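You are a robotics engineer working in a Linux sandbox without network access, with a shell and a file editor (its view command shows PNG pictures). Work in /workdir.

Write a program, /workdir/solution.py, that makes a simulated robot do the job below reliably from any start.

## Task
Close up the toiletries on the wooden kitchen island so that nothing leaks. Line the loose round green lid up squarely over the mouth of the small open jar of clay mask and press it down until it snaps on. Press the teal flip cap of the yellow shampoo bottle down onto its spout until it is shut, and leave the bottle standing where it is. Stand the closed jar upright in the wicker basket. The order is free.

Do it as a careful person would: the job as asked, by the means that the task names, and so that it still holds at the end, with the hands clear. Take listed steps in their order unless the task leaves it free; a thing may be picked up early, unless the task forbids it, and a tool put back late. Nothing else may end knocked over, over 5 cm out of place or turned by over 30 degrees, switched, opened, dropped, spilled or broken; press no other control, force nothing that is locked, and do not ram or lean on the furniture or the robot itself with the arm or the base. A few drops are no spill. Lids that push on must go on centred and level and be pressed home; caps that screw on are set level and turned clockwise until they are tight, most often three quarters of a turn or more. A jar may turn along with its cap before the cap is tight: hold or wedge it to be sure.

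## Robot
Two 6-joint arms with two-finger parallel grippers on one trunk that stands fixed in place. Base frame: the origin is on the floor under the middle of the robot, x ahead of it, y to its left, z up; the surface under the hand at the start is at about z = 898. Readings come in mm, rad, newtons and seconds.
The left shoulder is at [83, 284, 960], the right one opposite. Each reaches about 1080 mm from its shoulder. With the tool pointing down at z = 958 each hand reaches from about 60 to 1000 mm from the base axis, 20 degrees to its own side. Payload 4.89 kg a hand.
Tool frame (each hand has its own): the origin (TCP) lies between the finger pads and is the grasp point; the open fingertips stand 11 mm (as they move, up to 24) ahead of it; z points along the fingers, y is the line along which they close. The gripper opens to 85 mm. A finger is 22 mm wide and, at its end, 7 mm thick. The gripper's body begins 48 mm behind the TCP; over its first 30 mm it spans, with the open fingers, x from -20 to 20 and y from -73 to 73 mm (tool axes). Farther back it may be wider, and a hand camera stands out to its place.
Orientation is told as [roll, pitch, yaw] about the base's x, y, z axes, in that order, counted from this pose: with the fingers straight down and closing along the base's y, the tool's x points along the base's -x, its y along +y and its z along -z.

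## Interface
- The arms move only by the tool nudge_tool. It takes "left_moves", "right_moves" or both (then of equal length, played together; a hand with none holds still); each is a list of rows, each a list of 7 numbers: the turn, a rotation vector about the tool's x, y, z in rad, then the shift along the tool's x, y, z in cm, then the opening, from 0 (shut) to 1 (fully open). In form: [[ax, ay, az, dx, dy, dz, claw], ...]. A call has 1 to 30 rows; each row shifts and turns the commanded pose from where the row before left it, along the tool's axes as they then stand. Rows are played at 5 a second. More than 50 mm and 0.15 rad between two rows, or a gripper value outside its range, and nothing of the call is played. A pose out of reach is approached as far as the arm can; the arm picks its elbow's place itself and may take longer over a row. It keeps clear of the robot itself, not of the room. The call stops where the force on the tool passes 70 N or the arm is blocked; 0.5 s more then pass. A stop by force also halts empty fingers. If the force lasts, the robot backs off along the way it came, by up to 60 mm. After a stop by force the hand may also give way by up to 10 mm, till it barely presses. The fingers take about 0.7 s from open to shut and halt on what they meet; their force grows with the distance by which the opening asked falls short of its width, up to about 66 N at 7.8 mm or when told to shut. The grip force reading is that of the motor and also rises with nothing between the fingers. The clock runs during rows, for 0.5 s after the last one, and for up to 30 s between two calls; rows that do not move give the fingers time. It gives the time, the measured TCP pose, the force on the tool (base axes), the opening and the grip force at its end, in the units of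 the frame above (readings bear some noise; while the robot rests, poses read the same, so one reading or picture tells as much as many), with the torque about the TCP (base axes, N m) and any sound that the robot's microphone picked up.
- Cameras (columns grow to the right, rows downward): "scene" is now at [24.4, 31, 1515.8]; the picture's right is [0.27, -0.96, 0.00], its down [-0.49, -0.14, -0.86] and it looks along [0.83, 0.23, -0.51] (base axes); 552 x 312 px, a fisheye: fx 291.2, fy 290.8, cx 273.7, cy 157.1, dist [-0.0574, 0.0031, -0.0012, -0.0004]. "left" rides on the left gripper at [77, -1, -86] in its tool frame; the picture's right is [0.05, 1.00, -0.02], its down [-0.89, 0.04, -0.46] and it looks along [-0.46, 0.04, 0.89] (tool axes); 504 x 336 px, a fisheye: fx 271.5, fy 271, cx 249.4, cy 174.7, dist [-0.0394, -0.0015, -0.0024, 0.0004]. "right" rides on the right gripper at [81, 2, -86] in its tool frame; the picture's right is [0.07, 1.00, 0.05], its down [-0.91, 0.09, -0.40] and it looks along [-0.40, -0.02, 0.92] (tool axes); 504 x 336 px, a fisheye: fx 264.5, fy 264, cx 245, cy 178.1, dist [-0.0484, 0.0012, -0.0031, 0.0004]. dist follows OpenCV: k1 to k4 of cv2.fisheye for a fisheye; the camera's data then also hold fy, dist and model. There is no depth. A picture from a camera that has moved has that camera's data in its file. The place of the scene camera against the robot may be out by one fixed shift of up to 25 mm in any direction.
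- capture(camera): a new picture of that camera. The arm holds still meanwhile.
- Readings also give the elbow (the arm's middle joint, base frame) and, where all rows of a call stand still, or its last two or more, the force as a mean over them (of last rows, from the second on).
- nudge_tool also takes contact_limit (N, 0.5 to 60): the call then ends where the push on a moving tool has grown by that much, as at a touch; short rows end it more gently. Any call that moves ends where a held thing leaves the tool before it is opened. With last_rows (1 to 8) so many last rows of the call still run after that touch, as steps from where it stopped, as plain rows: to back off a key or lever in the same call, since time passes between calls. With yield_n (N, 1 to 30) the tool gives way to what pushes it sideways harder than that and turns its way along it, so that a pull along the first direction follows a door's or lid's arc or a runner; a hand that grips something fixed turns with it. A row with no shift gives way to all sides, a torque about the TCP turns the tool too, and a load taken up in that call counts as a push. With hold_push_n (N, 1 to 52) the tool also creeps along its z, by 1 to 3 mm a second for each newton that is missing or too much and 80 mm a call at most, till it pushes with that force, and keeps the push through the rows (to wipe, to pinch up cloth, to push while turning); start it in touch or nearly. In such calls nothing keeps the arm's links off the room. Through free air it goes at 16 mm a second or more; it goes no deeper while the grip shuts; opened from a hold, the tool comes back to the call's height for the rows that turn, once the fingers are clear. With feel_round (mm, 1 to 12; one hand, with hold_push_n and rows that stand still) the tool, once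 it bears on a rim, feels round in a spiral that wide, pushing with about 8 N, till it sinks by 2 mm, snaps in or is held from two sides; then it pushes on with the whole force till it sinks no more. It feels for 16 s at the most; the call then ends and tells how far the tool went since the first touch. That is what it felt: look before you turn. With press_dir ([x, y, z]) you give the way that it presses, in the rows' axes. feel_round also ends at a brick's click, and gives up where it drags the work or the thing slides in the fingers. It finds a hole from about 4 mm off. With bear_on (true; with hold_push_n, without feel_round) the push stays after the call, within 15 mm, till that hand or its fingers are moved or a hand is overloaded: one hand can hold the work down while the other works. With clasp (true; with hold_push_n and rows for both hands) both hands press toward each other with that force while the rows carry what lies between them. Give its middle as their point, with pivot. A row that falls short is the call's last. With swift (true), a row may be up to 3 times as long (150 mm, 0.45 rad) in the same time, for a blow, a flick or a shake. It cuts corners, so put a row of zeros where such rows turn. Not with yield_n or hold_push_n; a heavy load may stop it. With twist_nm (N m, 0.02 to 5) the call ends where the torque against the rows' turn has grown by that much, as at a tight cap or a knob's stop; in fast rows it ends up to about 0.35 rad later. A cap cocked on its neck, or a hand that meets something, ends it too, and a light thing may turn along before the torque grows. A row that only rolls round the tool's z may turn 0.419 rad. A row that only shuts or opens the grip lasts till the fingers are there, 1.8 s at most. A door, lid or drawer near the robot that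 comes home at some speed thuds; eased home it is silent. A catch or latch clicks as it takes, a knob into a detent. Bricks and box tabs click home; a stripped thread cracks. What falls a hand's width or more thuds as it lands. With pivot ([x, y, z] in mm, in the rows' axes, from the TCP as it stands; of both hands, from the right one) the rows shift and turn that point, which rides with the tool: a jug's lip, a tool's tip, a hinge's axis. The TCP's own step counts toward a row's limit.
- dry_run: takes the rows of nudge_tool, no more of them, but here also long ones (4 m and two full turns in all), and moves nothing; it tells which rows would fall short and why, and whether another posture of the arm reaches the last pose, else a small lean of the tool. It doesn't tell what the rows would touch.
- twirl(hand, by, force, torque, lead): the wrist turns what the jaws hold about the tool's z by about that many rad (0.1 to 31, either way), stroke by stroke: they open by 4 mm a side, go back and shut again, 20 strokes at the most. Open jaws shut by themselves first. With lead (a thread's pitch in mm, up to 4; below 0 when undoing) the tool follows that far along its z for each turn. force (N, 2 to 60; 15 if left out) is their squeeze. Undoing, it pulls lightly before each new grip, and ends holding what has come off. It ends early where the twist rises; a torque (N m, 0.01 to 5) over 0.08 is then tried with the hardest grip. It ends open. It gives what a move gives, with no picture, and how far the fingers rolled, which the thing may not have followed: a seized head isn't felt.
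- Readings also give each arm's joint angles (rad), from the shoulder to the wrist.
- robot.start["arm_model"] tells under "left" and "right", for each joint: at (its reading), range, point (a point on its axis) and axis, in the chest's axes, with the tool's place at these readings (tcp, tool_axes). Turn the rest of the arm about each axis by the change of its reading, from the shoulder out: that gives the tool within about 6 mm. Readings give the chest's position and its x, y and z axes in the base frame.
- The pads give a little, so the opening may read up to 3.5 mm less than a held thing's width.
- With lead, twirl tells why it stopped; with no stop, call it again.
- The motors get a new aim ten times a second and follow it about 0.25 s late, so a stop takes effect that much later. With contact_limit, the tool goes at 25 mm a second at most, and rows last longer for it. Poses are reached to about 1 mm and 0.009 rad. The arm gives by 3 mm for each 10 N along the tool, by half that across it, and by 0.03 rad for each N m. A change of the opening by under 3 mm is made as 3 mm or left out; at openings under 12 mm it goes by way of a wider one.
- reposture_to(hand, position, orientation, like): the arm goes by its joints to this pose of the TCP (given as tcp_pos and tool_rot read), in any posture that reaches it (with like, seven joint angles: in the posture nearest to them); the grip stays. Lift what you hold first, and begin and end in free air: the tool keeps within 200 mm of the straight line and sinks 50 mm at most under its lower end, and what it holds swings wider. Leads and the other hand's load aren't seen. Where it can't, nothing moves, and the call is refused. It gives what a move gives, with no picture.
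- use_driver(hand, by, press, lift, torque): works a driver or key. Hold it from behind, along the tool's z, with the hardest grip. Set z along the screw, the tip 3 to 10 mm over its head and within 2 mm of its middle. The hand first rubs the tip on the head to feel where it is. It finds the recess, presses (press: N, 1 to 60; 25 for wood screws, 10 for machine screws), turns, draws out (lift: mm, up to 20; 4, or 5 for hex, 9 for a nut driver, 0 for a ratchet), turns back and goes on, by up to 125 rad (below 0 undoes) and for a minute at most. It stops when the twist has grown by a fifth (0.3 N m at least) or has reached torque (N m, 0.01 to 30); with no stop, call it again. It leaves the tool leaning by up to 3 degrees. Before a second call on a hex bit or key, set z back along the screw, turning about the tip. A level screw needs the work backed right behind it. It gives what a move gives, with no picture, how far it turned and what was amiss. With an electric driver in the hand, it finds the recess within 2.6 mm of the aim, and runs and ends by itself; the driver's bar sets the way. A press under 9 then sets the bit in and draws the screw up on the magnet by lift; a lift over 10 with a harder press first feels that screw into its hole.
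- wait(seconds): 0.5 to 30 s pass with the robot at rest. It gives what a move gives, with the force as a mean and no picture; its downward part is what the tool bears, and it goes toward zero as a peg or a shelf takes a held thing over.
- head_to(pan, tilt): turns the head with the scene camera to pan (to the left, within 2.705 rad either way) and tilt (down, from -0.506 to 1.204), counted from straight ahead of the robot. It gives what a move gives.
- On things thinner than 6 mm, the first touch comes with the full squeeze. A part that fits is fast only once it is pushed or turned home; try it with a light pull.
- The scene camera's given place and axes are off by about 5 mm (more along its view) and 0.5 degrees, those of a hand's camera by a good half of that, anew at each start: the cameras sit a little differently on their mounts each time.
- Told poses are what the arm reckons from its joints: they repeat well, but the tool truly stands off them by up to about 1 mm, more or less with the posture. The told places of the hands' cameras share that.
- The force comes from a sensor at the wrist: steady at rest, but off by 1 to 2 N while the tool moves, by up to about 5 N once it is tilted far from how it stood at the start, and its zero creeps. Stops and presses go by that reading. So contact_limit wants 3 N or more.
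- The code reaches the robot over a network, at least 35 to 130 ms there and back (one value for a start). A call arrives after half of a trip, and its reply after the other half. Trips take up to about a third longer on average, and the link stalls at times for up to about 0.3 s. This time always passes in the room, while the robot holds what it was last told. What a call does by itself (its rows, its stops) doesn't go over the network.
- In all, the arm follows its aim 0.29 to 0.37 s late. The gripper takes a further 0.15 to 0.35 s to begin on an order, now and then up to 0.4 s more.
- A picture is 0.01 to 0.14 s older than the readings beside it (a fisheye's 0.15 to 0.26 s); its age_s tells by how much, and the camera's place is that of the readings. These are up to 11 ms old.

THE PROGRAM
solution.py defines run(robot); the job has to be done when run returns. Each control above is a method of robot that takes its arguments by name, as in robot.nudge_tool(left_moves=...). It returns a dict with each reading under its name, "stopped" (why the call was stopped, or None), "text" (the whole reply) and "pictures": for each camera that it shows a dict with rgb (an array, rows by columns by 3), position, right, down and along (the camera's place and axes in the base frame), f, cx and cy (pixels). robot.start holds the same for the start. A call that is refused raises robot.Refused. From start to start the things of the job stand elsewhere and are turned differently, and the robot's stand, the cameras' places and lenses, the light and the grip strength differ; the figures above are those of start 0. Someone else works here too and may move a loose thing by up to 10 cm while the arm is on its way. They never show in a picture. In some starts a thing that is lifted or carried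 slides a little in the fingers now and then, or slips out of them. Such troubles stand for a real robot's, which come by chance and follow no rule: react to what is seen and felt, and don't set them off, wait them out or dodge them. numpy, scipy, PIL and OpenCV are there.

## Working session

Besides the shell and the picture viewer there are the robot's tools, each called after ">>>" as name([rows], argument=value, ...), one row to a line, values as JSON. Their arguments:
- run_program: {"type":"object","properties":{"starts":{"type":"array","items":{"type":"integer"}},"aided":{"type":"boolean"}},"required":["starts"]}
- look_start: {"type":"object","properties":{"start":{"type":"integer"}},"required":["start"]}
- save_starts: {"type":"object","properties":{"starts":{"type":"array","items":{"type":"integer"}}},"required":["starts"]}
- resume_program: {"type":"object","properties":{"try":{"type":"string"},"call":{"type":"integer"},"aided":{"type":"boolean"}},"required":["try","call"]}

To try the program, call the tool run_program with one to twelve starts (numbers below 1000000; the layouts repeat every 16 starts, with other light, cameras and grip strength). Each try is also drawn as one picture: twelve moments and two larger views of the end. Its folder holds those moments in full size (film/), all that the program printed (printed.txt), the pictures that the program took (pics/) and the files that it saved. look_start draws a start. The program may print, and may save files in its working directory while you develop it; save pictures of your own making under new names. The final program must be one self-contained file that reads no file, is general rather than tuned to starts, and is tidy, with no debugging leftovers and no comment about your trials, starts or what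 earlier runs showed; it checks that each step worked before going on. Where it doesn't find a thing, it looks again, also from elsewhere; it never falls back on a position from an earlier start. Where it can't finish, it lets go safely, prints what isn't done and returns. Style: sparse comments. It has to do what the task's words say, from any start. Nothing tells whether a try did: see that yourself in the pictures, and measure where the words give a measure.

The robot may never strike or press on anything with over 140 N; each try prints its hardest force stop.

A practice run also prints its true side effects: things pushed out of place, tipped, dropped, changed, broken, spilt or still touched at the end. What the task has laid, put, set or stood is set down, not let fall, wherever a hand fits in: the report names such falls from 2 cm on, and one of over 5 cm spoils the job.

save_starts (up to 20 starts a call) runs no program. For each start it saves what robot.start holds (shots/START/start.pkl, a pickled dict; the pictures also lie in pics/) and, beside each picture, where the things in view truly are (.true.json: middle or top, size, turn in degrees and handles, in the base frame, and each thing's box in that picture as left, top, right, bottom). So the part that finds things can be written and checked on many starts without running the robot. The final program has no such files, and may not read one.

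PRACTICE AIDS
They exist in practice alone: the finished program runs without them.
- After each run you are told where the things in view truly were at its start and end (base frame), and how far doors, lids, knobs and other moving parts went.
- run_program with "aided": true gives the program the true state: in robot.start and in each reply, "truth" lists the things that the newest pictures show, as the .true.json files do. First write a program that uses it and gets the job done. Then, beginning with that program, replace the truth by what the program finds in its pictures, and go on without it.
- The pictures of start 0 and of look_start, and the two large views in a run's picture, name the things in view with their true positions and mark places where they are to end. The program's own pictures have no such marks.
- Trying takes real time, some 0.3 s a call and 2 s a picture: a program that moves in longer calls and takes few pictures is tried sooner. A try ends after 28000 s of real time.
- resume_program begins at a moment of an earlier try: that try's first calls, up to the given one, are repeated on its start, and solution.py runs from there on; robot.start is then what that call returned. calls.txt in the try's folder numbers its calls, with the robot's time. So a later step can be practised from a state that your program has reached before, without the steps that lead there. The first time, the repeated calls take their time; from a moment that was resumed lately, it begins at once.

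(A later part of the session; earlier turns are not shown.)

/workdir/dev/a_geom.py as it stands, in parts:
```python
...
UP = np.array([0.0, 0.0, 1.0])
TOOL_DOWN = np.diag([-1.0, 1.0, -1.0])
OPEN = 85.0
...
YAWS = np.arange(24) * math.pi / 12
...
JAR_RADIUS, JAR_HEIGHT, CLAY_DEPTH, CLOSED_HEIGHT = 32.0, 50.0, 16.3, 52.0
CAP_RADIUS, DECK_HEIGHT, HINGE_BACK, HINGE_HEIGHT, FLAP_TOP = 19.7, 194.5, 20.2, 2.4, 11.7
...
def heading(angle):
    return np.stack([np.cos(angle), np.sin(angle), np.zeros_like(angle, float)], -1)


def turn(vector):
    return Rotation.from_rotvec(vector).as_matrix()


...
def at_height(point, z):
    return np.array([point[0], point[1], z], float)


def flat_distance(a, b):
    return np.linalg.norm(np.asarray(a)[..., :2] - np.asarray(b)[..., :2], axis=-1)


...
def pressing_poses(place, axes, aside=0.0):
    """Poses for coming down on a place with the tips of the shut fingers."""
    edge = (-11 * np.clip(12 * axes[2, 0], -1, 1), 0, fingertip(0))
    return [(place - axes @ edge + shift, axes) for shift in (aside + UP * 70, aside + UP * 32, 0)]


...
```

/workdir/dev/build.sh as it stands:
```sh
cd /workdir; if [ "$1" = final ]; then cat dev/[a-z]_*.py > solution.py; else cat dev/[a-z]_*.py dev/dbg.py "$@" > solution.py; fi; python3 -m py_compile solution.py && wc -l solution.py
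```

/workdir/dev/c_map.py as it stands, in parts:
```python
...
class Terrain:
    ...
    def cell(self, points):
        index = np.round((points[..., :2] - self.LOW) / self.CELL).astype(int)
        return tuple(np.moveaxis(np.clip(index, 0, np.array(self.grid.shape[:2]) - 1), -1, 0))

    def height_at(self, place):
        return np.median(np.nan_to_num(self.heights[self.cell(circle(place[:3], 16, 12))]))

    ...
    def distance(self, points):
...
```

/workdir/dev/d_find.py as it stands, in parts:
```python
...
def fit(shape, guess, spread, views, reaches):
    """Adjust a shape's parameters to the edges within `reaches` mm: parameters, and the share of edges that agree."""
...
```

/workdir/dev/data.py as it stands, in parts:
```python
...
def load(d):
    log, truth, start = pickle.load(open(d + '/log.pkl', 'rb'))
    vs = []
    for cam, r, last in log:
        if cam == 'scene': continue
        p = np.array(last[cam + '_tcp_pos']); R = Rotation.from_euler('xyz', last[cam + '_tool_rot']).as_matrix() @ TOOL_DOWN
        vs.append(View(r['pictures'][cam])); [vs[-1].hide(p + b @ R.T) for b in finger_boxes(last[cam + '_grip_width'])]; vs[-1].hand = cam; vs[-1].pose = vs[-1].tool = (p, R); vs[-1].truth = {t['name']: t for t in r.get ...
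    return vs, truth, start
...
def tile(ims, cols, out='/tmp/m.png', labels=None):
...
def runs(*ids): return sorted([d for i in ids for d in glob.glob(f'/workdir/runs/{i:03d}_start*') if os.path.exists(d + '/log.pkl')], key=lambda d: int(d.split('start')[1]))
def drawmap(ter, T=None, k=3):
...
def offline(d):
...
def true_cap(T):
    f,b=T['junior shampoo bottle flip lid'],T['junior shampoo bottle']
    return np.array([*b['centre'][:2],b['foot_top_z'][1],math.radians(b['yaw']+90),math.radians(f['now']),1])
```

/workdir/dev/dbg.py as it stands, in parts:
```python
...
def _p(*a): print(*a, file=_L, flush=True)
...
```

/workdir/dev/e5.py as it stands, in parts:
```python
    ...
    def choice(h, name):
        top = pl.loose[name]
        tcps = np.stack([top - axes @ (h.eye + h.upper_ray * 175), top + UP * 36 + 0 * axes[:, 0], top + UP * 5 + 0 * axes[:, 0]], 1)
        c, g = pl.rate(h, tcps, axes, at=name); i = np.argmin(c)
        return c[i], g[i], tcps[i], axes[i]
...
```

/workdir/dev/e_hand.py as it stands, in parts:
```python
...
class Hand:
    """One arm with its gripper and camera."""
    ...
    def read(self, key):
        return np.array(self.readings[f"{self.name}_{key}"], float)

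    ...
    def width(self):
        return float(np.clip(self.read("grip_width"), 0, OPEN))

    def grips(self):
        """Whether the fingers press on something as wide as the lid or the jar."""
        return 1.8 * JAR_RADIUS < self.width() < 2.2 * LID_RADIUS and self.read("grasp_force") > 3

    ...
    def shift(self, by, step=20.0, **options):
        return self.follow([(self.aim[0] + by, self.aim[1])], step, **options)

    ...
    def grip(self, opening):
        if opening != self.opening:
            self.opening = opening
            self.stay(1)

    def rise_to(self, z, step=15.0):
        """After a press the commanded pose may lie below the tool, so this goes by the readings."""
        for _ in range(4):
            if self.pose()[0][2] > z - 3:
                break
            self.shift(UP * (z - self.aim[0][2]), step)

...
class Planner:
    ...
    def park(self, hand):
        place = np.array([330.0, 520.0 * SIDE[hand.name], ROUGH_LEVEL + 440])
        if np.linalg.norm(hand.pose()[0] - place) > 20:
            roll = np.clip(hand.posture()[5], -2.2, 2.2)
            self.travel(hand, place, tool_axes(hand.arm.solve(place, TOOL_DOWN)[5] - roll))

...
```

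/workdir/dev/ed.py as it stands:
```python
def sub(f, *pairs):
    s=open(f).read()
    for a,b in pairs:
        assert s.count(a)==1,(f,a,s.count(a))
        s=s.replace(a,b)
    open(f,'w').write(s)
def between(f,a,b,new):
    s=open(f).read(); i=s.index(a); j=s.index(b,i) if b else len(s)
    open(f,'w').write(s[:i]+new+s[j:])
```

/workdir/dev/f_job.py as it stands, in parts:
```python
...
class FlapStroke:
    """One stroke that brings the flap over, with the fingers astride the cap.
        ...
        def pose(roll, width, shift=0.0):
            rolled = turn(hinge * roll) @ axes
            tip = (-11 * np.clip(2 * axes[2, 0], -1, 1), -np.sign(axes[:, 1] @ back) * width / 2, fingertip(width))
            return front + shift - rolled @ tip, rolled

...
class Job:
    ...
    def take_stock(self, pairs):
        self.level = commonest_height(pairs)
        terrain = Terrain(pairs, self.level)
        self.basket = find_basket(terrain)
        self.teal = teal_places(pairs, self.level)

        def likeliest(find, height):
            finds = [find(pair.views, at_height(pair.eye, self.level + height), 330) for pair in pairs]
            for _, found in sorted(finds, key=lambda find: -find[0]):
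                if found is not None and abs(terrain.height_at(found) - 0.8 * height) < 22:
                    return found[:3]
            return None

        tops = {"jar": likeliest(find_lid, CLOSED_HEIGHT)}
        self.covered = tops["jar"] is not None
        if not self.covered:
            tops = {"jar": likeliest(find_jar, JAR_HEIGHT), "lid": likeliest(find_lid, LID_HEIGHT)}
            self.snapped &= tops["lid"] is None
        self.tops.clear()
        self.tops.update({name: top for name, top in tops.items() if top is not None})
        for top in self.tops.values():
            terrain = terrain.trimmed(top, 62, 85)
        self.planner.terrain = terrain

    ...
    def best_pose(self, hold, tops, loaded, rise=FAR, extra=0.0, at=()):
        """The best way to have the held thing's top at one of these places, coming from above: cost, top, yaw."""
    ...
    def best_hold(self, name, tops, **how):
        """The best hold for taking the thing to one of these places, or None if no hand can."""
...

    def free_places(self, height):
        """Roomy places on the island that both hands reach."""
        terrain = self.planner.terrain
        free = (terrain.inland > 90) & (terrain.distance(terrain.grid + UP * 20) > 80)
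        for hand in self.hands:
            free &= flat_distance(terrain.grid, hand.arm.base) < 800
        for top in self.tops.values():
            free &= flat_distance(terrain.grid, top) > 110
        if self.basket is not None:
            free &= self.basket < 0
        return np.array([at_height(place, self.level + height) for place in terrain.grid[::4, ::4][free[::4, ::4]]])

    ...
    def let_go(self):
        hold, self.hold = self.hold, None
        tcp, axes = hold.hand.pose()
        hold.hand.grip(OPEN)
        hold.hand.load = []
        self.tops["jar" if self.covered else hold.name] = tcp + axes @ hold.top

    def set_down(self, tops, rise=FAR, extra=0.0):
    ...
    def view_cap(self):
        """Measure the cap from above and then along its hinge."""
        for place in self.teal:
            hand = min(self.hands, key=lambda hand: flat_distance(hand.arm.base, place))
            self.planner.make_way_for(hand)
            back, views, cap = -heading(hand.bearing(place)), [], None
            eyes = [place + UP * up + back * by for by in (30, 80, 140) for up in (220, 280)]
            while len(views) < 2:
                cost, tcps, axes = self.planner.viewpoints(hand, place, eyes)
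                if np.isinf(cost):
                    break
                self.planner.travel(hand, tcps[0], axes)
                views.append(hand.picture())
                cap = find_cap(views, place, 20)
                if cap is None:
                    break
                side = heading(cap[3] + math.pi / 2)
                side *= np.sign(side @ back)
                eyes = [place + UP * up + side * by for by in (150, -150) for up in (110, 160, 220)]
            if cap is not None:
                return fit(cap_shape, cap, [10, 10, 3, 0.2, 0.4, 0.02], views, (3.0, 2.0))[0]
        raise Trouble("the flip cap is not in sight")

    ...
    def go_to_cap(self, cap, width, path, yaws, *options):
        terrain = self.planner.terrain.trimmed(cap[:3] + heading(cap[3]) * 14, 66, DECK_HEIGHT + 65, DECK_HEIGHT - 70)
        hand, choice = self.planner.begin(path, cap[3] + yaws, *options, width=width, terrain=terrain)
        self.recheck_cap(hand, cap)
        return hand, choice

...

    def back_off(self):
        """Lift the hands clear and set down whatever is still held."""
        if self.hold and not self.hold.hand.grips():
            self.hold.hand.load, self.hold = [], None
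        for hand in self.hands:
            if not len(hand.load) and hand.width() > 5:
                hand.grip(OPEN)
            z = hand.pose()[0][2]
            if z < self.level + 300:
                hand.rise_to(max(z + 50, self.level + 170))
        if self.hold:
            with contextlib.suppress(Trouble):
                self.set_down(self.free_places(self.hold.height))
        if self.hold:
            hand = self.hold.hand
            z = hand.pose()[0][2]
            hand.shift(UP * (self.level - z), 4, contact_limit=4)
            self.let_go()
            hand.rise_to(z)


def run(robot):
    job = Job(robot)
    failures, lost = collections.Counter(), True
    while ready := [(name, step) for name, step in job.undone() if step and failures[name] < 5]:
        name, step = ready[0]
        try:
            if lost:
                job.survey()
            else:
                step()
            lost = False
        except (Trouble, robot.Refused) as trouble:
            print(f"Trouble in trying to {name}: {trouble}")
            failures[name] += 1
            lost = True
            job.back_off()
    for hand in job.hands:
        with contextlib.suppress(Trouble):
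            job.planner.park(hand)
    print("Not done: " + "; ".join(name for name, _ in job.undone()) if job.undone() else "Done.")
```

```bash
cd /workdir && cat dev/plan.py dev/stow.py; ls runs | tr '\n' ' '; ls /tmp/job_* | wc -l; python3 - <<'E'
import json,glob
for s in range(16):
    fs=glob.glob(f'shots/{s}/pics/*scene.true.json') or glob.glob(f'shots/{s+96 if s>=4 else s+112}/pics/*scene.true.json')
    T=json.load(open(fs[0]))
    T=T if isinstance(T,list) else T.get('things',T)
    D={t['name']:t for t in T}
    g=lambda n:(D[n]['centre'][:2],D[n].get('yaw')) if n in D else None
    print(s,g('junior shampoo bottle'),g('clay mask jar'),g('lid'),[ (n,g(n)) for n in D if 'basket' in n], len(D))
E
```

```text
exec(open('/workdir/dev/data.py').read())
Planner.travel=lambda *a:None; Planner.make_way_for=lambda *a:None
for d in runs(12,10,17)+[x for x in runs(7) if x.endswith('t14')]:
    job,vs,T=offline(d); cap=true_cap(T); out=[]; t=time.process_time()
    terrain=job.planner.terrain.trimmed(cap[:3]+heading(cap[3])*14,66,DECK_HEIGHT+65,DECK_HEIGHT-70)
    for a in (cap[4],1.85,1.6):
        cap[4]=a
        try:
            h,ch=job.planner.begin(lambda *x:FlapStroke(cap,*x).poses,cap[3]+YAWS[6::12],FlapStroke.HEAD_STARTS,width=OPEN,terrain=terrain)
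            P=FlapStroke(cap,*ch).poses; q=h.arm.solve(np.array([p for p,_ in P]),np.array([r for _,r in P]))
            out.append(f"{h.name[0]} {-math.asin(ch[0][2,0]):+.2f} {ch[1]} gap {job.planner.clearance(h,q,width=OPEN,terrain=terrain,alone=True).min():.0f} elb {q[:,2].min():.2f}")
        except Trouble: out.append('NONE')
    print(d[-7:],out,round(time.process_time()-t,1))
exec(open('/workdir/dev/data.py').read())
seen=set()
for d in runs(18)+runs(12)+runs(10):
    n=int(d.split('start')[1])%16
    if n in seen or n not in (6,9,12,14,15,10): continue
    seen.add(n)
    job,vs,T=offline(d); job.tops.pop('lid'); job.covered=True
    for lim,st in ((66,2),):
      inset=job.basket[::st,::st]; places=job.planner.terrain.grid[::st,::st][inset>lim]+UP*(CLOSED_HEIGHT+3)
      how={"rise":175.0,"extra":np.maximum(110-inset[inset>lim],0)/4}; out=[]; t=time.process_time()
      for h in job.hands:
        for lean in (0.6,0.4,0.2,0,-.2,-.3,-.4,-.5,-.6,-.7,-.8,-.9):
            H=Hold(h,'jar',lean); b,top,yaw=job.best_pose(H,places,True,**how)
            if np.isfinite(b):
                ax=H.axes(yaw); q=h.arm.solve(top-ax@H.top+np.outer((0,.3,.65,1),H.way_up(top,175)),np.array([ax]*4))
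                g=job.planner.clearance(h,q,width=OPEN,alone=True,load=H.rims(),at=('jar',))
                out.append(f"{h.name[0]}{lean}:{b:.0f}(i{job.basket[job.planner.terrain.cell(top)]:.0f} g{g.min():.0f} e{q[0,2]:.2f},{q[-1,2]:.2f})")
      print(f'{n:2d}',lim,' '.join(out),round(time.process_time()-t,1))
003_start6 004_start6 005_start0 005_start1 005_start10 005_start11 005_start2 005_start3 005_start4 005_start5 005_start6 005_start7 005_start8 005_start9 006_start103 006_start104 006_start106 006_start109 006_start110 006_start114 006_start115 006_start12 006_start13 006_start14 006_start15 006_start16 007_start0 007_start1 007_start103 007_start106 007_start11 007_start115 007_start12 007_start13 007_start14 007_start4 007_start5 007_start6 008_start103 008_start4 009_start0 009_start103 009_start106 009_start11 009_start115 009_start13 009_start4 009_start8 010_start11 010_start6 011_start6 012_start0 012_start17 012_start18 012_start19 012_start20 012_start21 012_start23 012_start24 012_start25 012_start26 012_start28 012_start29 013_start20 014_start20 015_start20 016_start20 016_start21 016_start26 016_start29 017_start20 017_start21 017_start25 017_start26 017_start29 017_start6 018_start32 018_start33 018_start34 018_start35 018_start36 018_start37 018_start38 018_start39 018_start42 018_start45 018_start46 018_start47 019_start35 020_start35 021_start32 021_start35 021_start40 021_start41 021_start42 021_start43 021_start44 021_start48 021_start49 021_start50 021_start52 021_start63 42
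0 None ([736.0, 425.0], -27.0) ([540.0, 51.0], -35.0) [] 3Traceback (most recent call last):
  File "<stdin>", line 8, in <module>
  File "<stdin>", line 7, in <lambda>
KeyError: 'centre'
```

```bash
cd /workdir && cat > dev/lay.py <<'E'
exec(open('/workdir/dev/data.py').read())
def layouts():
    seen={}
    for d in runs(21)+runs(18)+runs(12):
        n=int(d.split('start')[1])%16
        seen.setdefault(n,d)
    return [seen[n] for n in sorted(seen)]
if __name__=='__main__' and len(sys.argv)>1 and sys.argv[1]=='show':
  for d in layouts():
    job,vs,T=offline(d)
    g=lambda n:(tuple(int(x) for x in T[n]['centre'][:2]),T[n].get('yaw')) if n in T and 'centre' in T[n] else T.get(n)
    print(d[-7:],g('junior shampoo bottle'),T['junior shampoo bottle flip lid']['now'],g('clay mask jar'),g('lid'),[g(n) for n in T if 'basket' in n], len(T))
  print(T.keys())
E
python3 dev/lay.py show
```

```text
start32 ((855, 398), -40.0) 110.0 ((736, 425), -27.0) ((540, 51), -35.0) [{'name': 'cart basket', 'top': [870.0, 35.0, 904.0], 'size': [277.0, 335.0], 'yaw': -26.0}, ((870, 35), -26.0)] 8
start49 ((883, -9), -47.0) 129.9 ((581, -213), 61.0) ((567, -104), -49.0) [{'name': 'cart basket', 'top': [842.0, -405.0, 912.0], 'size': [277.0, 334.0], 'yaw': -148.0}, ((842, -405), -148.0)] 7
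start50 ((942, 219), -50.0) 106.6 ((720, 40), 52.0) ((584, -41), -46.0) [{'name': 'cart basket', 'top': [930.0, -261.0, 913.0], 'size': [281.0, 340.0], 'yaw': -142.0}, ((930, -261), -142.0)] 7
start35 ((941, 263), -48.0) 129.7 ((815, 282), 177.0) ((570, -45), -47.0) [{'name': 'cart basket', 'top': [1006.0, -247.0, 900.0], 'size': [276.0, 334.0], 'yaw': -138.0}, ((1006, -247), -138.0)] 7
start52 ((827, 39), -49.0) 131.2 ((653, -119), -74.0) ((530, -87), -46.0) [{'name': 'cart basket', 'top': [912.0, -259.0, 899.0], 'size': [286.0, 345.0], 'yaw': 120.0}, ((912, -259), 120.0)] 8
start37 ((882, 32), -47.0) 146.3 ((710, 116), 6.0) ((558, -60), -45.0) [{'name': 'cart basket', 'top': [802.0, -231.0, 903.0], 'size': [280.0, 339.0], 'yaw': -141.0}, ((802, -231), -141.0)] 7
start38 ((702, 363), -38.0) 148.3 ((585, 203), 109.0) ((580, 82), -33.0) [{'name': 'cart basket', 'top': [984.0, -47.0, 898.0], 'size': [285.0, 345.0], 'yaw': 164.0}, ((984, -47), 164.0)] 7
start39 ((893, 195), -49.0) 148.0 ((838, 124), 86.0) ((532, -78), -45.0) [{'name': 'cart basket', 'top': [904.0, -329.0, 915.0], 'size': [273.0, 330.0], 'yaw': -172.0}, ((904, -329), -172.0)] 7
start40 ((845, -55), -52.0) 132.7 ((681, -222), 177.0) ((535, -172), -52.0) [{'name': 'cart basket', 'top': [866.0, -376.0, 905.0], 'size': [278.0, 336.0], 'yaw': -48.0}, ((866, -376), -48.0)] 7
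start41 ((869, 49), -45.0) 124.3 ((685, 128), -59.0) ((559, -67), -42.0) [{'name': 'cart basket', 'top': [1024.0, -182.0, 913.0], 'size': [278.0, 336.0], 'yaw': 151.0}, ((1024, -182), 151.0)] 7
start42 ((925, 42), -49.0) 103.3 ((624, -181), 176.0) ((602, -45), -54.0) [{'name': 'cart basket', 'top': [1020.0, -274.0, 902.0], 'size': [280.0, 338.0], 'yaw': 49.0}, ((1020, -274), 49.0)] 7
start43 ((656, 384), -38.0) 131.4 ((535, 273), 82.0) ((544, 86), -33.0) [{'name': 'cart basket', 'top': [767.0, -72.0, 898.0], 'size': [288.0, 348.0], 'yaw': 76.0}, ((767, -72), 76.0)] 7
start44 ((767, 241), -42.0) 105.8 ((600, 64), -166.0) ((523, -13), -39.0) [{'name': 'cart basket', 'top': [989.0, -55.0, 909.0], 'size': [279.0, 337.0], 'yaw': 123.0}, ((989, -55), 123.0)] 9
start45 ((952, -70), -52.0) 139.2 ((723, -13), -12.0) ((600, -121), -47.0) [{'name': 'cart basket', 'top': [908.0, -431.0, 906.0], 'size': [280.0, 338.0], 'yaw': 139.0}, ((908, -431), 139.0)] 8
start46 ((911, 323), -41.0) 104.9 ((670, 180), -163.0) ((584, -3), -41.0) [{'name': 'cart basket', 'top': [991.0, -124.0, 912.0], 'size': [282.0, 341.0], 'yaw': 47.0}, ((991, -124), 47.0)] 8
start63 ((756, 264), -42.0) 138.9 ((525, 93), 58.0) ((590, -14), -44.0) [{'name': 'cart basket', 'top': [977.0, 58.0, 913.0], 'size': [276.0, 334.0], 'yaw': -90.0}, ((977, 58), -90.0)] 7
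dict_keys(['clay mask jar', 'junior shampoo bottle flip lid', 'cart basket', 'sliced peaches can', 'wicker basket', 'lid', 'junior shampoo bottle'])
```

```bash
cd /workdir && cat > /tmp/a.py <<'E'
exec(open('/workdir/dev/lay.py').read())
ims=[]
for d in layouts():
    job,vs,T=offline(d)
    print(d[-7:],[(n[:14],[int(x) for x in t['size']],int(flat_distance(t['centre'],T['junior shampoo bottle']['centre'])),int(flat_distance(t['centre'],T['clay mask jar']['centre'])),int(flat_distance(t['centre'],T['lid']['centre']))) for n,t in T.items() if 'centre' in t and n not in('lid','clay mask jar','junior shampoo bottle flip lid','junior shampoo bottle','wicker basket')])
    ims.append(drawmap(job.planner.terrain,T,2))
print(T['wicker basket'],T['junior shampoo bottle'])
tile(ims,4,labels=range(16))
E
python3 /tmp/a.py
```

```text
start32 [('pineapple can', [75, 75, 110], 750, 785, 509), ('root beer can', [66, 66, 122], 753, 768, 431)]
start49 [('black beans ca', [75, 75, 110], 222, 143, 122)]
start50 [('peach soda can', [66, 66, 122], 778, 569, 508)]
start35 [('peach soda can', [66, 66, 122], 636, 617, 305)]
start52 [('spaghetti box', [70, 35, 260], 168, 233, 247), ('biscotti canis', [90, 90, 160], 205, 405, 448)]
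start37 [('diced tomatoes', [75, 75, 110], 110, 300, 434)]
start38 [('peach soda can', [66, 66, 122], 123, 220, 289)]
start39 [('ground coffee ', [112, 112, 140], 262, 172, 203)]
start40 [('peach soda can', [66, 66, 122], 187, 391, 512)]
start41 [('chili can', [75, 75, 110], 223, 192, 117)]
start42 [('pies and tarts', [32, 180, 250], 176, 383, 283)]
start43 [('bag of penne', [150, 62, 220], 212, 351, 440)]
start44 [('brown sugar ca', [104, 104, 170], 470, 285, 242), ('mug', [117, 80, 95], 128, 159, 259), ('pancake mix bo', [150, 55, 220], 666, 522, 487)]
start45 [('sliced beets c', [75, 75, 110], 208, 155, 170), ('pineapple can', [75, 75, 110], 374, 254, 126)]
start46 [('chickpeas can', [75, 75, 110], 596, 392, 218), ('stuffing box', [120, 50, 170], 765, 647, 514)]
start63 [('sliced peaches', [75, 75, 110], 651, 571, 446)]
{'name': 'wicker basket', 'centre': [977.0, 58.0, 974.0], 'size': [288.0, 345.0, 134.0], 'yaw': -90.0, 'tilt': 0, 'foot_top_z': [907.0, 1041.0]} {'name': 'junior shampoo bottle', 'centre': [756.0, 264.0, 1004.0], 'size': [76.0, 44.0, 195.0], 'yaw': -42.0, 'tilt': 0, 'foot_top_z': [907.0, 1102.0]}
```

View /tmp/m.png

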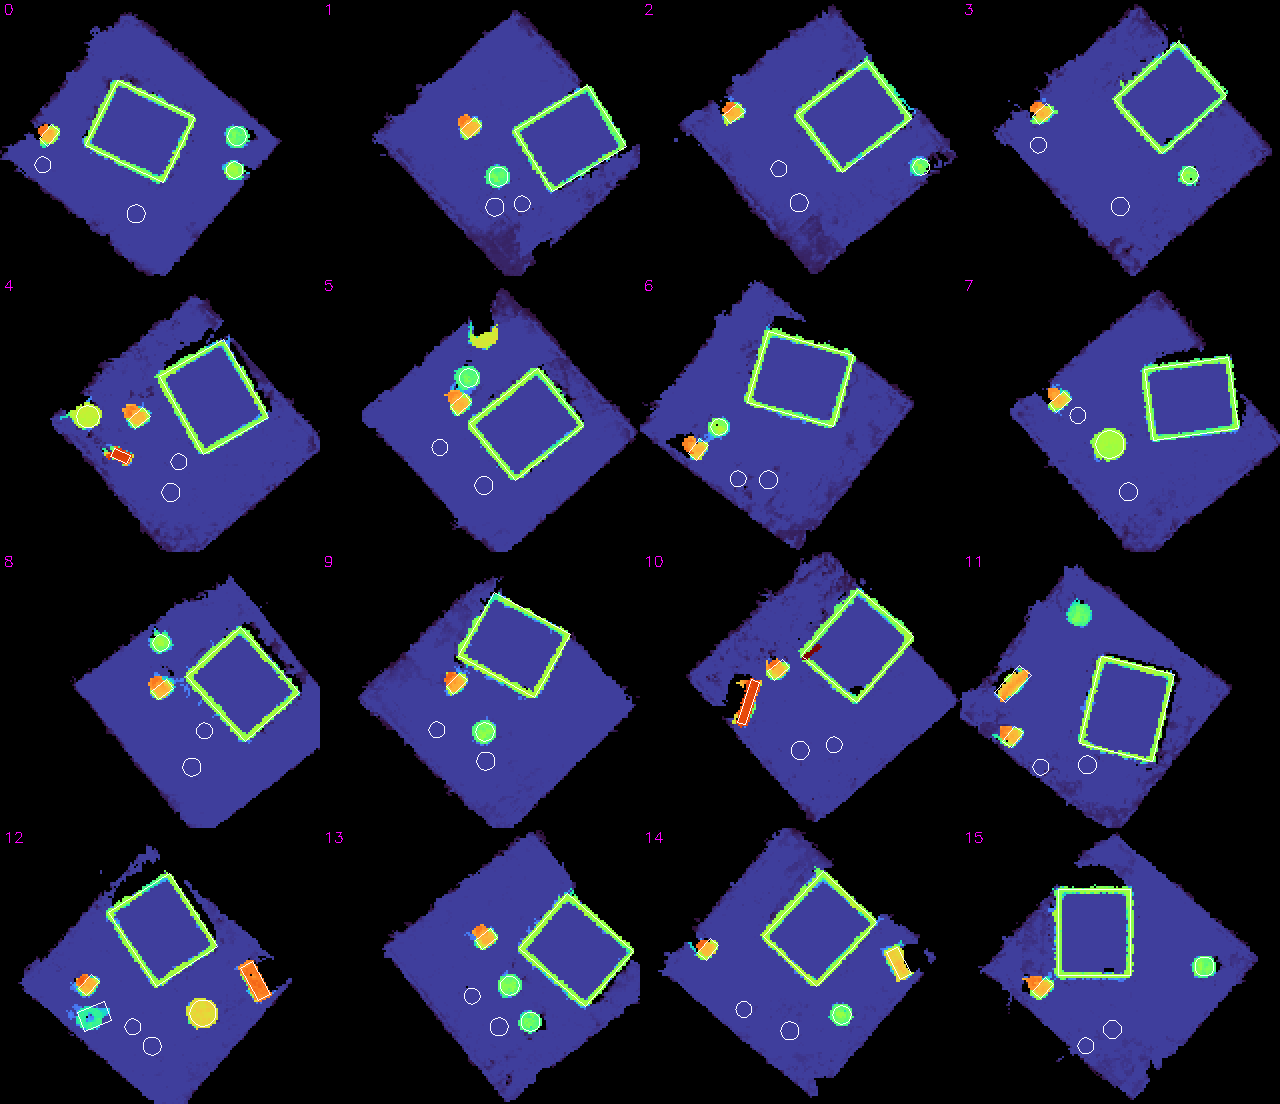

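```bash
cd /workdir && cat > dev/synth.py <<'E'
import sys
_a=sys.argv[1:]; sys.argv=sys.argv[:1]
exec(open('/workdir/dev/lay.py').read())
import multiprocessing as mp
if not os.path.exists('/tmp/lays.pkl'):
    L=[]
    for d in layouts():
        job,vs,T=offline(d); L.append((T,job.robot.start,job.planner.terrain))
    pickle.dump(L,open('/tmp/lays.pkl','wb'))
L=pickle.load(open('/tmp/lays.pkl','rb'))
B,J,K,D='junior shampoo bottle','clay mask jar','wicker basket','lid'
SIZES=[t['size'] for T,_,_ in L for n,t in T.items() if 'centre' in t and n not in (B,J,K,D,B+' flip lid')]
def foot(g,c,size,yaw):
    d=g[...,:2]-np.array(c[:2]); u=d@heading(yaw)[:2]; v=d@heading(yaw+math.pi/2)[:2]
    if size[0]==size[1]: return np.hypot(u,v)-size[0]/2
    a,b=abs(u)-size[0]/2,abs(v)-size[1]/2
    return np.hypot(np.maximum(a,0),np.maximum(b,0))+np.minimum(np.maximum(a,b),0)
def make(seed):
    rng=np.random.default_rng(seed); T,st,ter=L[rng.integers(16)]; g=ter.grid; lev=ter.level
    def pick(n,j):
        U=L[rng.integers(16)][0]; R=turn(UP*math.radians(T[B]['yaw']-U[B]['yaw']))
        return R@np.array(U[n]['centre'])+[*rng.uniform(-j,j,2),0]
    isl=ndimage.binary_fill_holes(ndimage.binary_closing(np.isfinite(ter.heights),iterations=3))
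    while True:
        things=[(pick(D,20),(70,70,9),0.),(pick(B,40),(76,44,195),math.radians(T[B]['yaw'])),(pick(J,50),(64,64,50),0.),(pick(K,30),(288,345,134),rng.uniform(0,6.3))]
        F=[foot(g,*t) for t in things]
        if all(np.maximum(a,b).min()>10 for a,b in itertools.combinations(F,2)): break
    for _ in range(rng.integers(1,4)):
        while True:
            t=(rng.choice(g[isl]),SIZES[rng.integers(len(SIZES))],rng.uniform(0,6.3)); f=foot(g,*t)
            if isl[f<0].all() and all(np.maximum(a,f).min()>18 for a in F): break
        things.append(t); F.append(f)
    h=np.where(isl,0.,np.nan)
    for i,(t,f) in enumerate(zip(things,F)):
        if i in (0,2): continue
        h=np.where((f<6)&((f>-12)|(i!=3)),t[1][2]+3,h)
    cap=np.array([*things[1][0][:2],lev+194.5,things[1][2]+math.pi/2,math.radians(rng.uniform(100,150)),1])
    h=np.where(flat_distance(g,cap[:3]+heading(cap[3])*32)<24,235,h)
    r=_R(); r.start=st; job=Job(r); job.level=lev
    t=copy.copy(ter); t.heights=h; t.distances=None; t.inland=ndimage.distance_transform_edt(isl,8)*(h==0); job.planner.terrain=t
    job.basket=-F[3]; job.tops.update(lid=at_height(things[0][0],lev+8.8),jar=at_height(things[2][0],lev+50)); job.teal=[cap[:3]]
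    return job,cap,things
def teleport(self,poses,*a,**k):
    tcp,axes=poses[-1]; self.aim=(tcp,axes)
    self.readings[self.name+'_tcp_pos']=tcp; self.readings[self.name+'_tool_rot']=Rotation.from_matrix(axes@TOOL_DOWN).as_euler('xyz')
Hand.follow=teleport; Job.recheck_cap=lambda *a:None
def one(seed):
    job,cap,things=make(seed); out=[]
    for h in job.hands: job.planner.park(h)
    try:
        for a in (cap[4],min(cap[4],1.85),1.6):
            cap[4]=a; h,ch=job.go_to_cap(cap,OPEN,lambda *c:FlapStroke(cap,*c).poses,YAWS[6::12],FlapStroke.HEAD_STARTS)
    except Trouble as e: out.append(f'flap {np.degrees(a):.0f} {e}')
    try:
        back=heading(cap[3]); job.go_to_cap(cap,0.,lambda axes:pressing_poses(cap[:3]-15*back+UP*(FLAP_TOP+2),axes,18*back),YAWS)
    except Trouble as e: out.append(f'press {e}')
    def bring():
        places=job.free_places(CLOSED_HEIGHT); H=job.best_hold('jar',places)
        if H is None: out.append('no jar hold'); return
        job.tops['jar']=job.best_pose(H,places,True)[1]; out.append('(bring)')
    if not job.best_hold('lid',job.tops['jar'],at=('jar',)):
        bring()
        if not job.best_hold('lid',job.tops['jar'],at=('jar',)): out.append('no lid hold')
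    job.tops.pop('lid'); job.covered=True
    inset=job.basket[::2,::2]; places=job.planner.terrain.grid[::2,::2][inset>68]+UP*(CLOSED_HEIGHT+3)
    how={"rise":175.0,"extra":np.maximum(110-inset[inset>68],0)/4}
    if not job.best_hold('jar',places,**how):
        bring()
        if not job.best_hold('jar',places,**how): out.append('no stow')
    return seed,out,[np.round(t[0][:2]) for t in things[:4]]
if _a and _a[0]=='run':
    with mp.Pool(2) as p:
        for s,o,w in p.imap(one,range(int(_a[1]),int(_a[2])) if len(_a)==3 else map(int,_a[1].split(','))):
            if o: print(s,o,*w,flush=True)
E
time OMP_NUM_THREADS=1 timeout 570 python3 dev/synth.py run 0 100
```

```text
0 ['(bring)'] [590. -95.] [904. -53.] [819. 286.] [1030. -308.]
1 ['(bring)', 'no stow'] [ 561. -158.] [939. -26.] [565.  19.] [ 992. -259.]
19 ['(bring)'] [603.   2.] [916. 276.] [798. 363.] [ 979. -291.]
22 ['(bring)'] [541.  25.] [900. 102.] [741. 353.] [1025. -147.]
39 ['(bring)'] [578. -25.] [815. 145.] [829. 395.] [1000. -129.]
65 ['(bring)'] [541. -49.] [986. 184.] [802. 208.] [ 942. -203.]
87 ['(bring)'] [570. -80.] [692. 276.] [831. 182.] [ 942. -292.]
89 ['(bring)'] [ 557. -125.] [952. 218.] [836. 279.] [ 889. -431.]
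real	3m3.135s
user	5m35.050s
sys	0m1.224s
```

```bash
cd /workdir && time OMP_NUM_THREADS=1 timeout 575 python3 dev/synth.py run 100 390 | grep -v "^[0-9]* \['(bring)'\]"
```

```text
154 ['(bring)', 'no stow'] [ 559. -118.] [958.   8.] [822. 305.] [ 918. -250.]
229 ['flap 92 no hand can get there'] [586. -43.] [913. -49.] [495. -16.] [ 914. -310.]
248 ['(bring)', 'no stow'] [ 522. -125.] [776. 166.] [732.  25.] [ 905. -387.]
290 ['(bring)', 'no stow'] [624. -88.] [916. 241.] [616. 191.] [ 982. -254.]
321 ['(bring)', 'no stow'] [616.  70.] [871. 202.] [553. 242.] [1081.  -47.]
388 ['flap 144 no hand can get there'] [ 513. -100.] [870.   9.] [553. 163.] [ 897. -304.]
real	8m27.791s
user	15m30.633s
sys	0m27.720s
```

```bash
cd /workdir && cat > /tmp/a.py <<'E'
exec(open('/workdir/dev/synth.py').read())
ims=[];S=(1,154,248,290,321,229,388)
for s in S:
    job,cap,things=make(s)
    ims.append(drawmap(job.planner.terrain,{i:{'centre':t[0],'size':t[1],'yaw':math.degrees(t[2])} for i,t in enumerate(things)},2))
    print(s,[(np.round(t[0][:2]),t[1]) for t in things[4:]])
tile(ims,4,labels=S)
E
python3 /tmp/a.py
```

```text
1 [(array([ 528., -272.], dtype=float32), [90.0, 90.0, 160.0]), (array([ 376., -192.], dtype=float32), [150.0, 55.0, 220.0])]
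154 [(array([ 384., -200.], dtype=float32), [150.0, 55.0, 220.0]), (array([ 488., -288.], dtype=float32), [75.0, 75.0, 110.0]), (array([ 664., -512.], dtype=float32), [70.0, 35.0, 260.0])]
248 [(array([ 384., -240.], dtype=float32), [120.0, 50.0, 170.0])]
290 [(array([416., -96.], dtype=float32), [66.0, 66.0, 122.0]), (array([ 368., -232.], dtype=float32), [70.0, 35.0, 260.0])]
321 [(array([ 816., -240.], dtype=float32), [75.0, 75.0, 110.0]), (array([1144.,  248.], dtype=float32), [150.0, 55.0, 220.0])]
229 [(array([760., -16.], dtype=float32), [70.0, 35.0, 260.0])]
388 [(array([ 608., -296.], dtype=float32), [70.0, 35.0, 260.0]), (array([760.,   8.], dtype=float32), [150.0, 55.0, 220.0]), (array([1080.,  -88.], dtype=float32), [75.0, 75.0, 110.0])]
```

View /tmp/m.png

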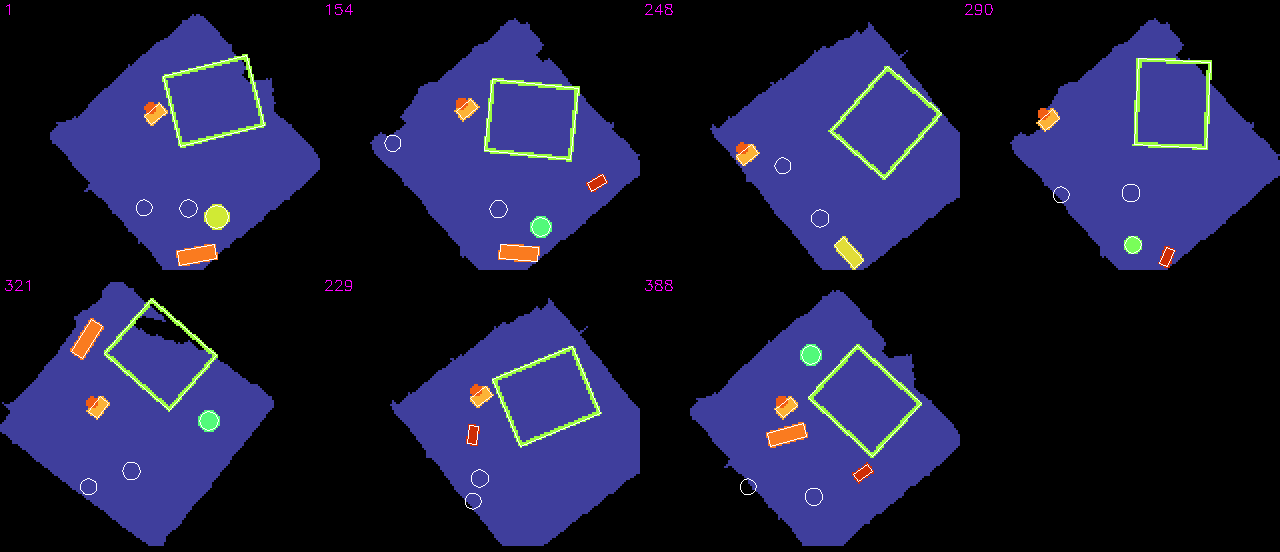

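```bash
cd /workdir && cat dev/moves.py; python3 dev/moves.py 9; ls runs/009_start0; cat runs/021_start63/printed.txt | tail -20
```

```text
exec(open('/workdir/dev/data.py').read())
for d in sorted(glob.glob('/workdir/runs/0*_start*')):
    if not os.path.exists(d+'/log.pkl') or int(d.split('/')[-1][:3])<int(sys.argv[1]): continue
    try: log,truth,st=pickle.load(open(d+'/log.pkl','rb'))
    except Exception as e: continue
    P={t['name']:t['centre'] for t in st.get('truth') or [] if 'centre' in t}; ev=[]; seen=set()
    for i,(cam,r,last) in enumerate(log):
        for t in r.get('truth') or []:
            if 'centre' not in t or 'flip' in t['name']: continue
            n=t['name']
            if n in P and flat_distance(P[n],t['centre'])>8 and abs(P[n][2]-t['centre'][2])<3 and t['centre'][2]-t['size'][2]/2<925: ev.append((i-1,n,int(flat_distance(P[n],t['centre']))))
            P[n]=t['centre']
    print(d.split('/')[-1],len(log),ev)
009_start0 23 [(19, 'clay mask jar', 66)]
009_start103 19 []
009_start106 23 []
009_start11 17 []
009_start115 23 []
009_start13 23 []
009_start4 23 []
009_start8 19 []
010_start11 37 []
010_start6 37 []
012_start0 37 []
012_start17 37 []
012_start18 37 []
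012_start19 37 []
012_start20 115 []
012_start21 129 []
012_start23 37 []
012_start24 37 []
012_start25 37 []
012_start26 37 []
012_start28 37 []
012_start29 134 []
016_start20 127 [(20, 'junior shampoo bottle', 18), (59, 'junior shampoo bottle', 14)]
016_start21 120 []
016_start26 110 [(21, 'junior shampoo bottle', 9), (42, 'junior shampoo bottle', 14)]
016_start29 129 [(89, 'wicker basket', 13)]
017_start20 33 []
017_start21 49 []
017_start25 45 []
017_start26 35 []
017_start29 33 []
017_start6 33 []
018_start32 118 []
018_start33 80 []
018_start34 62 []
018_start35 124 []
018_start36 46 []
018_start37 66 []
018_start38 46 []
018_start39 86 []
018_start42 138 []
018_start45 46 []
018_start46 62 []
018_start47 66 []
021_start32 99 []
021_start35 68 []
021_start40 46 []
021_start41 42 []
021_start42 40 []
021_start43 44 []
021_start44 40 []
021_start48 42 []
021_start49 46 []
021_start50 42 []
021_start52 44 []
021_start63 46 []
calls.txt
film
film.png
log.pkl
pics
printed.txt
solution.py
Done.
```

```bash
cd /workdir && cat > /tmp/a.py <<'E'
exec(open('/workdir/dev/lay.py').read())
ims=[]
for d in layouts():
    job,vs,T=offline(d); c=true_cap(T)
    print(d[-7:], round(job.planner.terrain.height_at(c)), round(flat_distance(job.teal[0],c)), end=' | ')
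    if d[-2:] in ('41','44','63'): ims+= [v.rgb for v in vs[-3:]]
tile(ims,3)
E
python3 /tmp/a.py
```

```text
start32 194 9 | start49 192 18 | start50 194 14 | start35 192 14 | start52 191 20 | start37 194 17 | start38 196 23 | start39 189 19 | start40 198 18 | start41 200 16 | start42 194 9 | start43 193 18 | start44 199 12 | start45 199 10 | start46 194 17 | start63 192 19 | 
```

View /tmp/m.png

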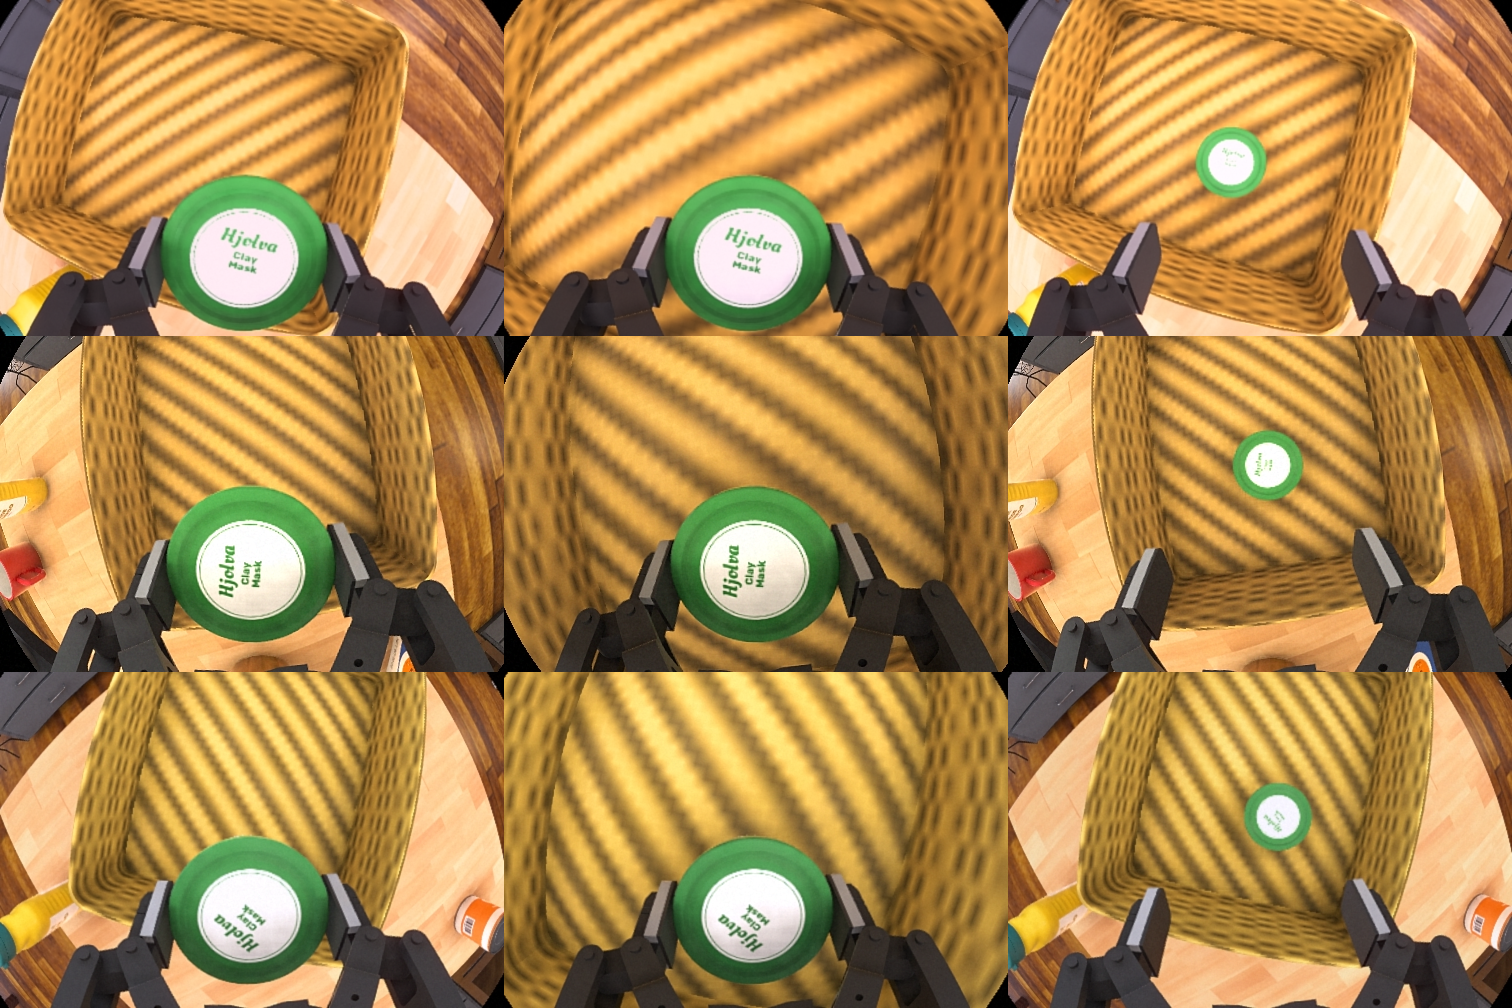

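```bash
cd /workdir && python3 - <<'E'
exec(open('dev/ed.py').read())
sub('dev/f_job.py',("""            if cap is not None:
                return fit(cap_shape, cap,""","""            if cap is not None and self.planner.terrain.height_at(cap) > DECK_HEIGHT / 2:
                return fit(cap_shape, cap,"""),
("""        if self.hold:
            with contextlib.suppress(Trouble):
                self.set_down(self.free_places(self.hold.height))
        if self.hold:
""","""        for _ in range(3):
            if self.hold and self.hold.hand.grips():
                with contextlib.suppress(Trouble):
                    self.set_down(self.free_places(self.hold.height, self.hold.hand.aim[0]))
        if self.hold:
"""),
("""    def free_places(self, height):
        \"\"\"Roomy places on the island that both hands reach.\"\"\"""","""    def free_places(self, height, *shunned):
        \"\"\"Roomy places on the island that both hands reach.\"\"\""""),
("""        for top in self.tops.values():
            free &= flat_distance(terrain.grid, top) > 110""","""        for place in (*self.tops.values(), *shunned):
            free &= flat_distance(terrain.grid, place) > 110"""),
("""        if self.hold and not self.hold.hand.grips():
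            self.hold.hand.load, self.hold = [], None
        for hand in self.hands:
            if not len(hand.load) and hand.width() > 5:
""","""        self.holding()
        for hand in self.hands:
            if not len(hand.load) and hand.width() > 5:
"""))
s=open('dev/f_job.py').read()
i=s.index("    def back_off"); j=s.index("def run(")
s=s[:i]+'''    def still_holds(self):
        if self.hold and not self.hold.hand.grips():
            self.hold.hand.load, self.hold = [], None
        return self.hold is not None

    def back_off(self):
        """Lift the hands clear and set down whatever is still held."""
        for hand in self.hands:
            if hand.width() > 5 and not (self.still_holds() and self.hold.hand is hand):
                hand.grip(OPEN)
            z = hand.pose()[0][2]
            if z < self.level + 300:
                hand.rise_to(max(z + 50, self.level + 190))
        for _ in range(3):
            if self.still_holds():
                with contextlib.suppress(Trouble):
                    self.set_down(self.free_places(self.hold.height, self.hold.hand.aim[0]))
        if self.still_holds():
            hand = self.hold.hand
            z = hand.pose()[0][2]
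            hand.shift(UP * (self.level - z), 4, contact_limit=4)
            self.let_go()
            hand.rise_to(z)


'''+s[j:]
open('dev/f_job.py','w').write(s)
E
cat > dev/mover.py <<'E'


def _stale(job, name, rng):
    ter = job.planner.terrain
    for _ in range(200):
        p = job.tops[name] + heading(rng.uniform(0, 6.3)) * 100
        if ter.distance(at_height(p, job.level + 20)[None])[0] > 60 and ter.inland[ter.cell(p)] > 40 and all(flat_distance(p, t) > 85 for n, t in job.tops.items() if n != name):
            _p('  ** stale', name, job.tops[name], p); job.tops[name] = p; return
def _once(name, what):
    f = getattr(Job, name); done = []
    def g(s):
        if not done: done.append(1); what(s, np.random.default_rng(int(s.level * 1000)))
        return f(s)
    setattr(Job, name, g)
def _basket(s, rng):
    _stale(s, 'jar', rng); ter = s.planner.terrain
    d = tuple(np.round(heading(rng.uniform(1.6, 4.7))[:2] * 12).astype(int)); m = s.basket > -20
    ter.heights = np.fmax(np.where(m, 0, ter.heights), np.roll(np.where(m, ter.heights, np.nan), d, (0, 1))); ter.distances = None
    s.basket = np.roll(s.basket, d, (0, 1)); _p('  ** basket', d)
def _bottle(s, rng):
    ter = s.planner.terrain
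    d = np.round(heading(rng.uniform(0, 6.3)) * 11).astype(int); m = flat_distance(ter.grid, s.teal[0]) < 65
    ter.heights = np.fmax(np.where(m, 0, ter.heights), np.roll(np.where(m, ter.heights, np.nan), tuple(d[:2]), (0, 1))); ter.distances = None
    s.teal[0] = s.teal[0] + d * 8; _p('  ** bottle', d)
_once('shut_cap', _bottle)
_once('close_jar', lambda s, rng: (_stale(s, 'lid', rng), _stale(s, 'jar', rng)))
_once('stow_jar', _basket)
E
sh dev/build.sh dev/mover.py; cat dev/tr.sh dev/held.sh
```

```text
1521 solution.py
#!/bin/sh
# usage: tr.sh run_dir
sed -E "s/\"(left|right) joints allow a turn about the tool's z of\": \[[^]]*\],? ?//; s/'stopped in row[^}]*\}/}/; s/\{\}//; s/np\.float64//g; s/array//g; s/contact_limit/lim/; s/ cpu 0\.[0-9]//" /workdir/runs/$1/trace.txt
#!/bin/sh
sh /workdir/dev/tr.sh $1 | awk '/>> shut_cap/{on=1} on' | sed -E 's/ bot\[.*//; s/ flap\[.*//; s/stopped in //; s/ \((left|right) hand\)//; s/9999+[0-9]*//;s/0000+[0-9]*//' | awk '/>> back_off/{print;skip=1} /take_stock/{skip=0} !skip' | grep -v -E 'look None|best_hold|>> sight' | cut -c1-150
```

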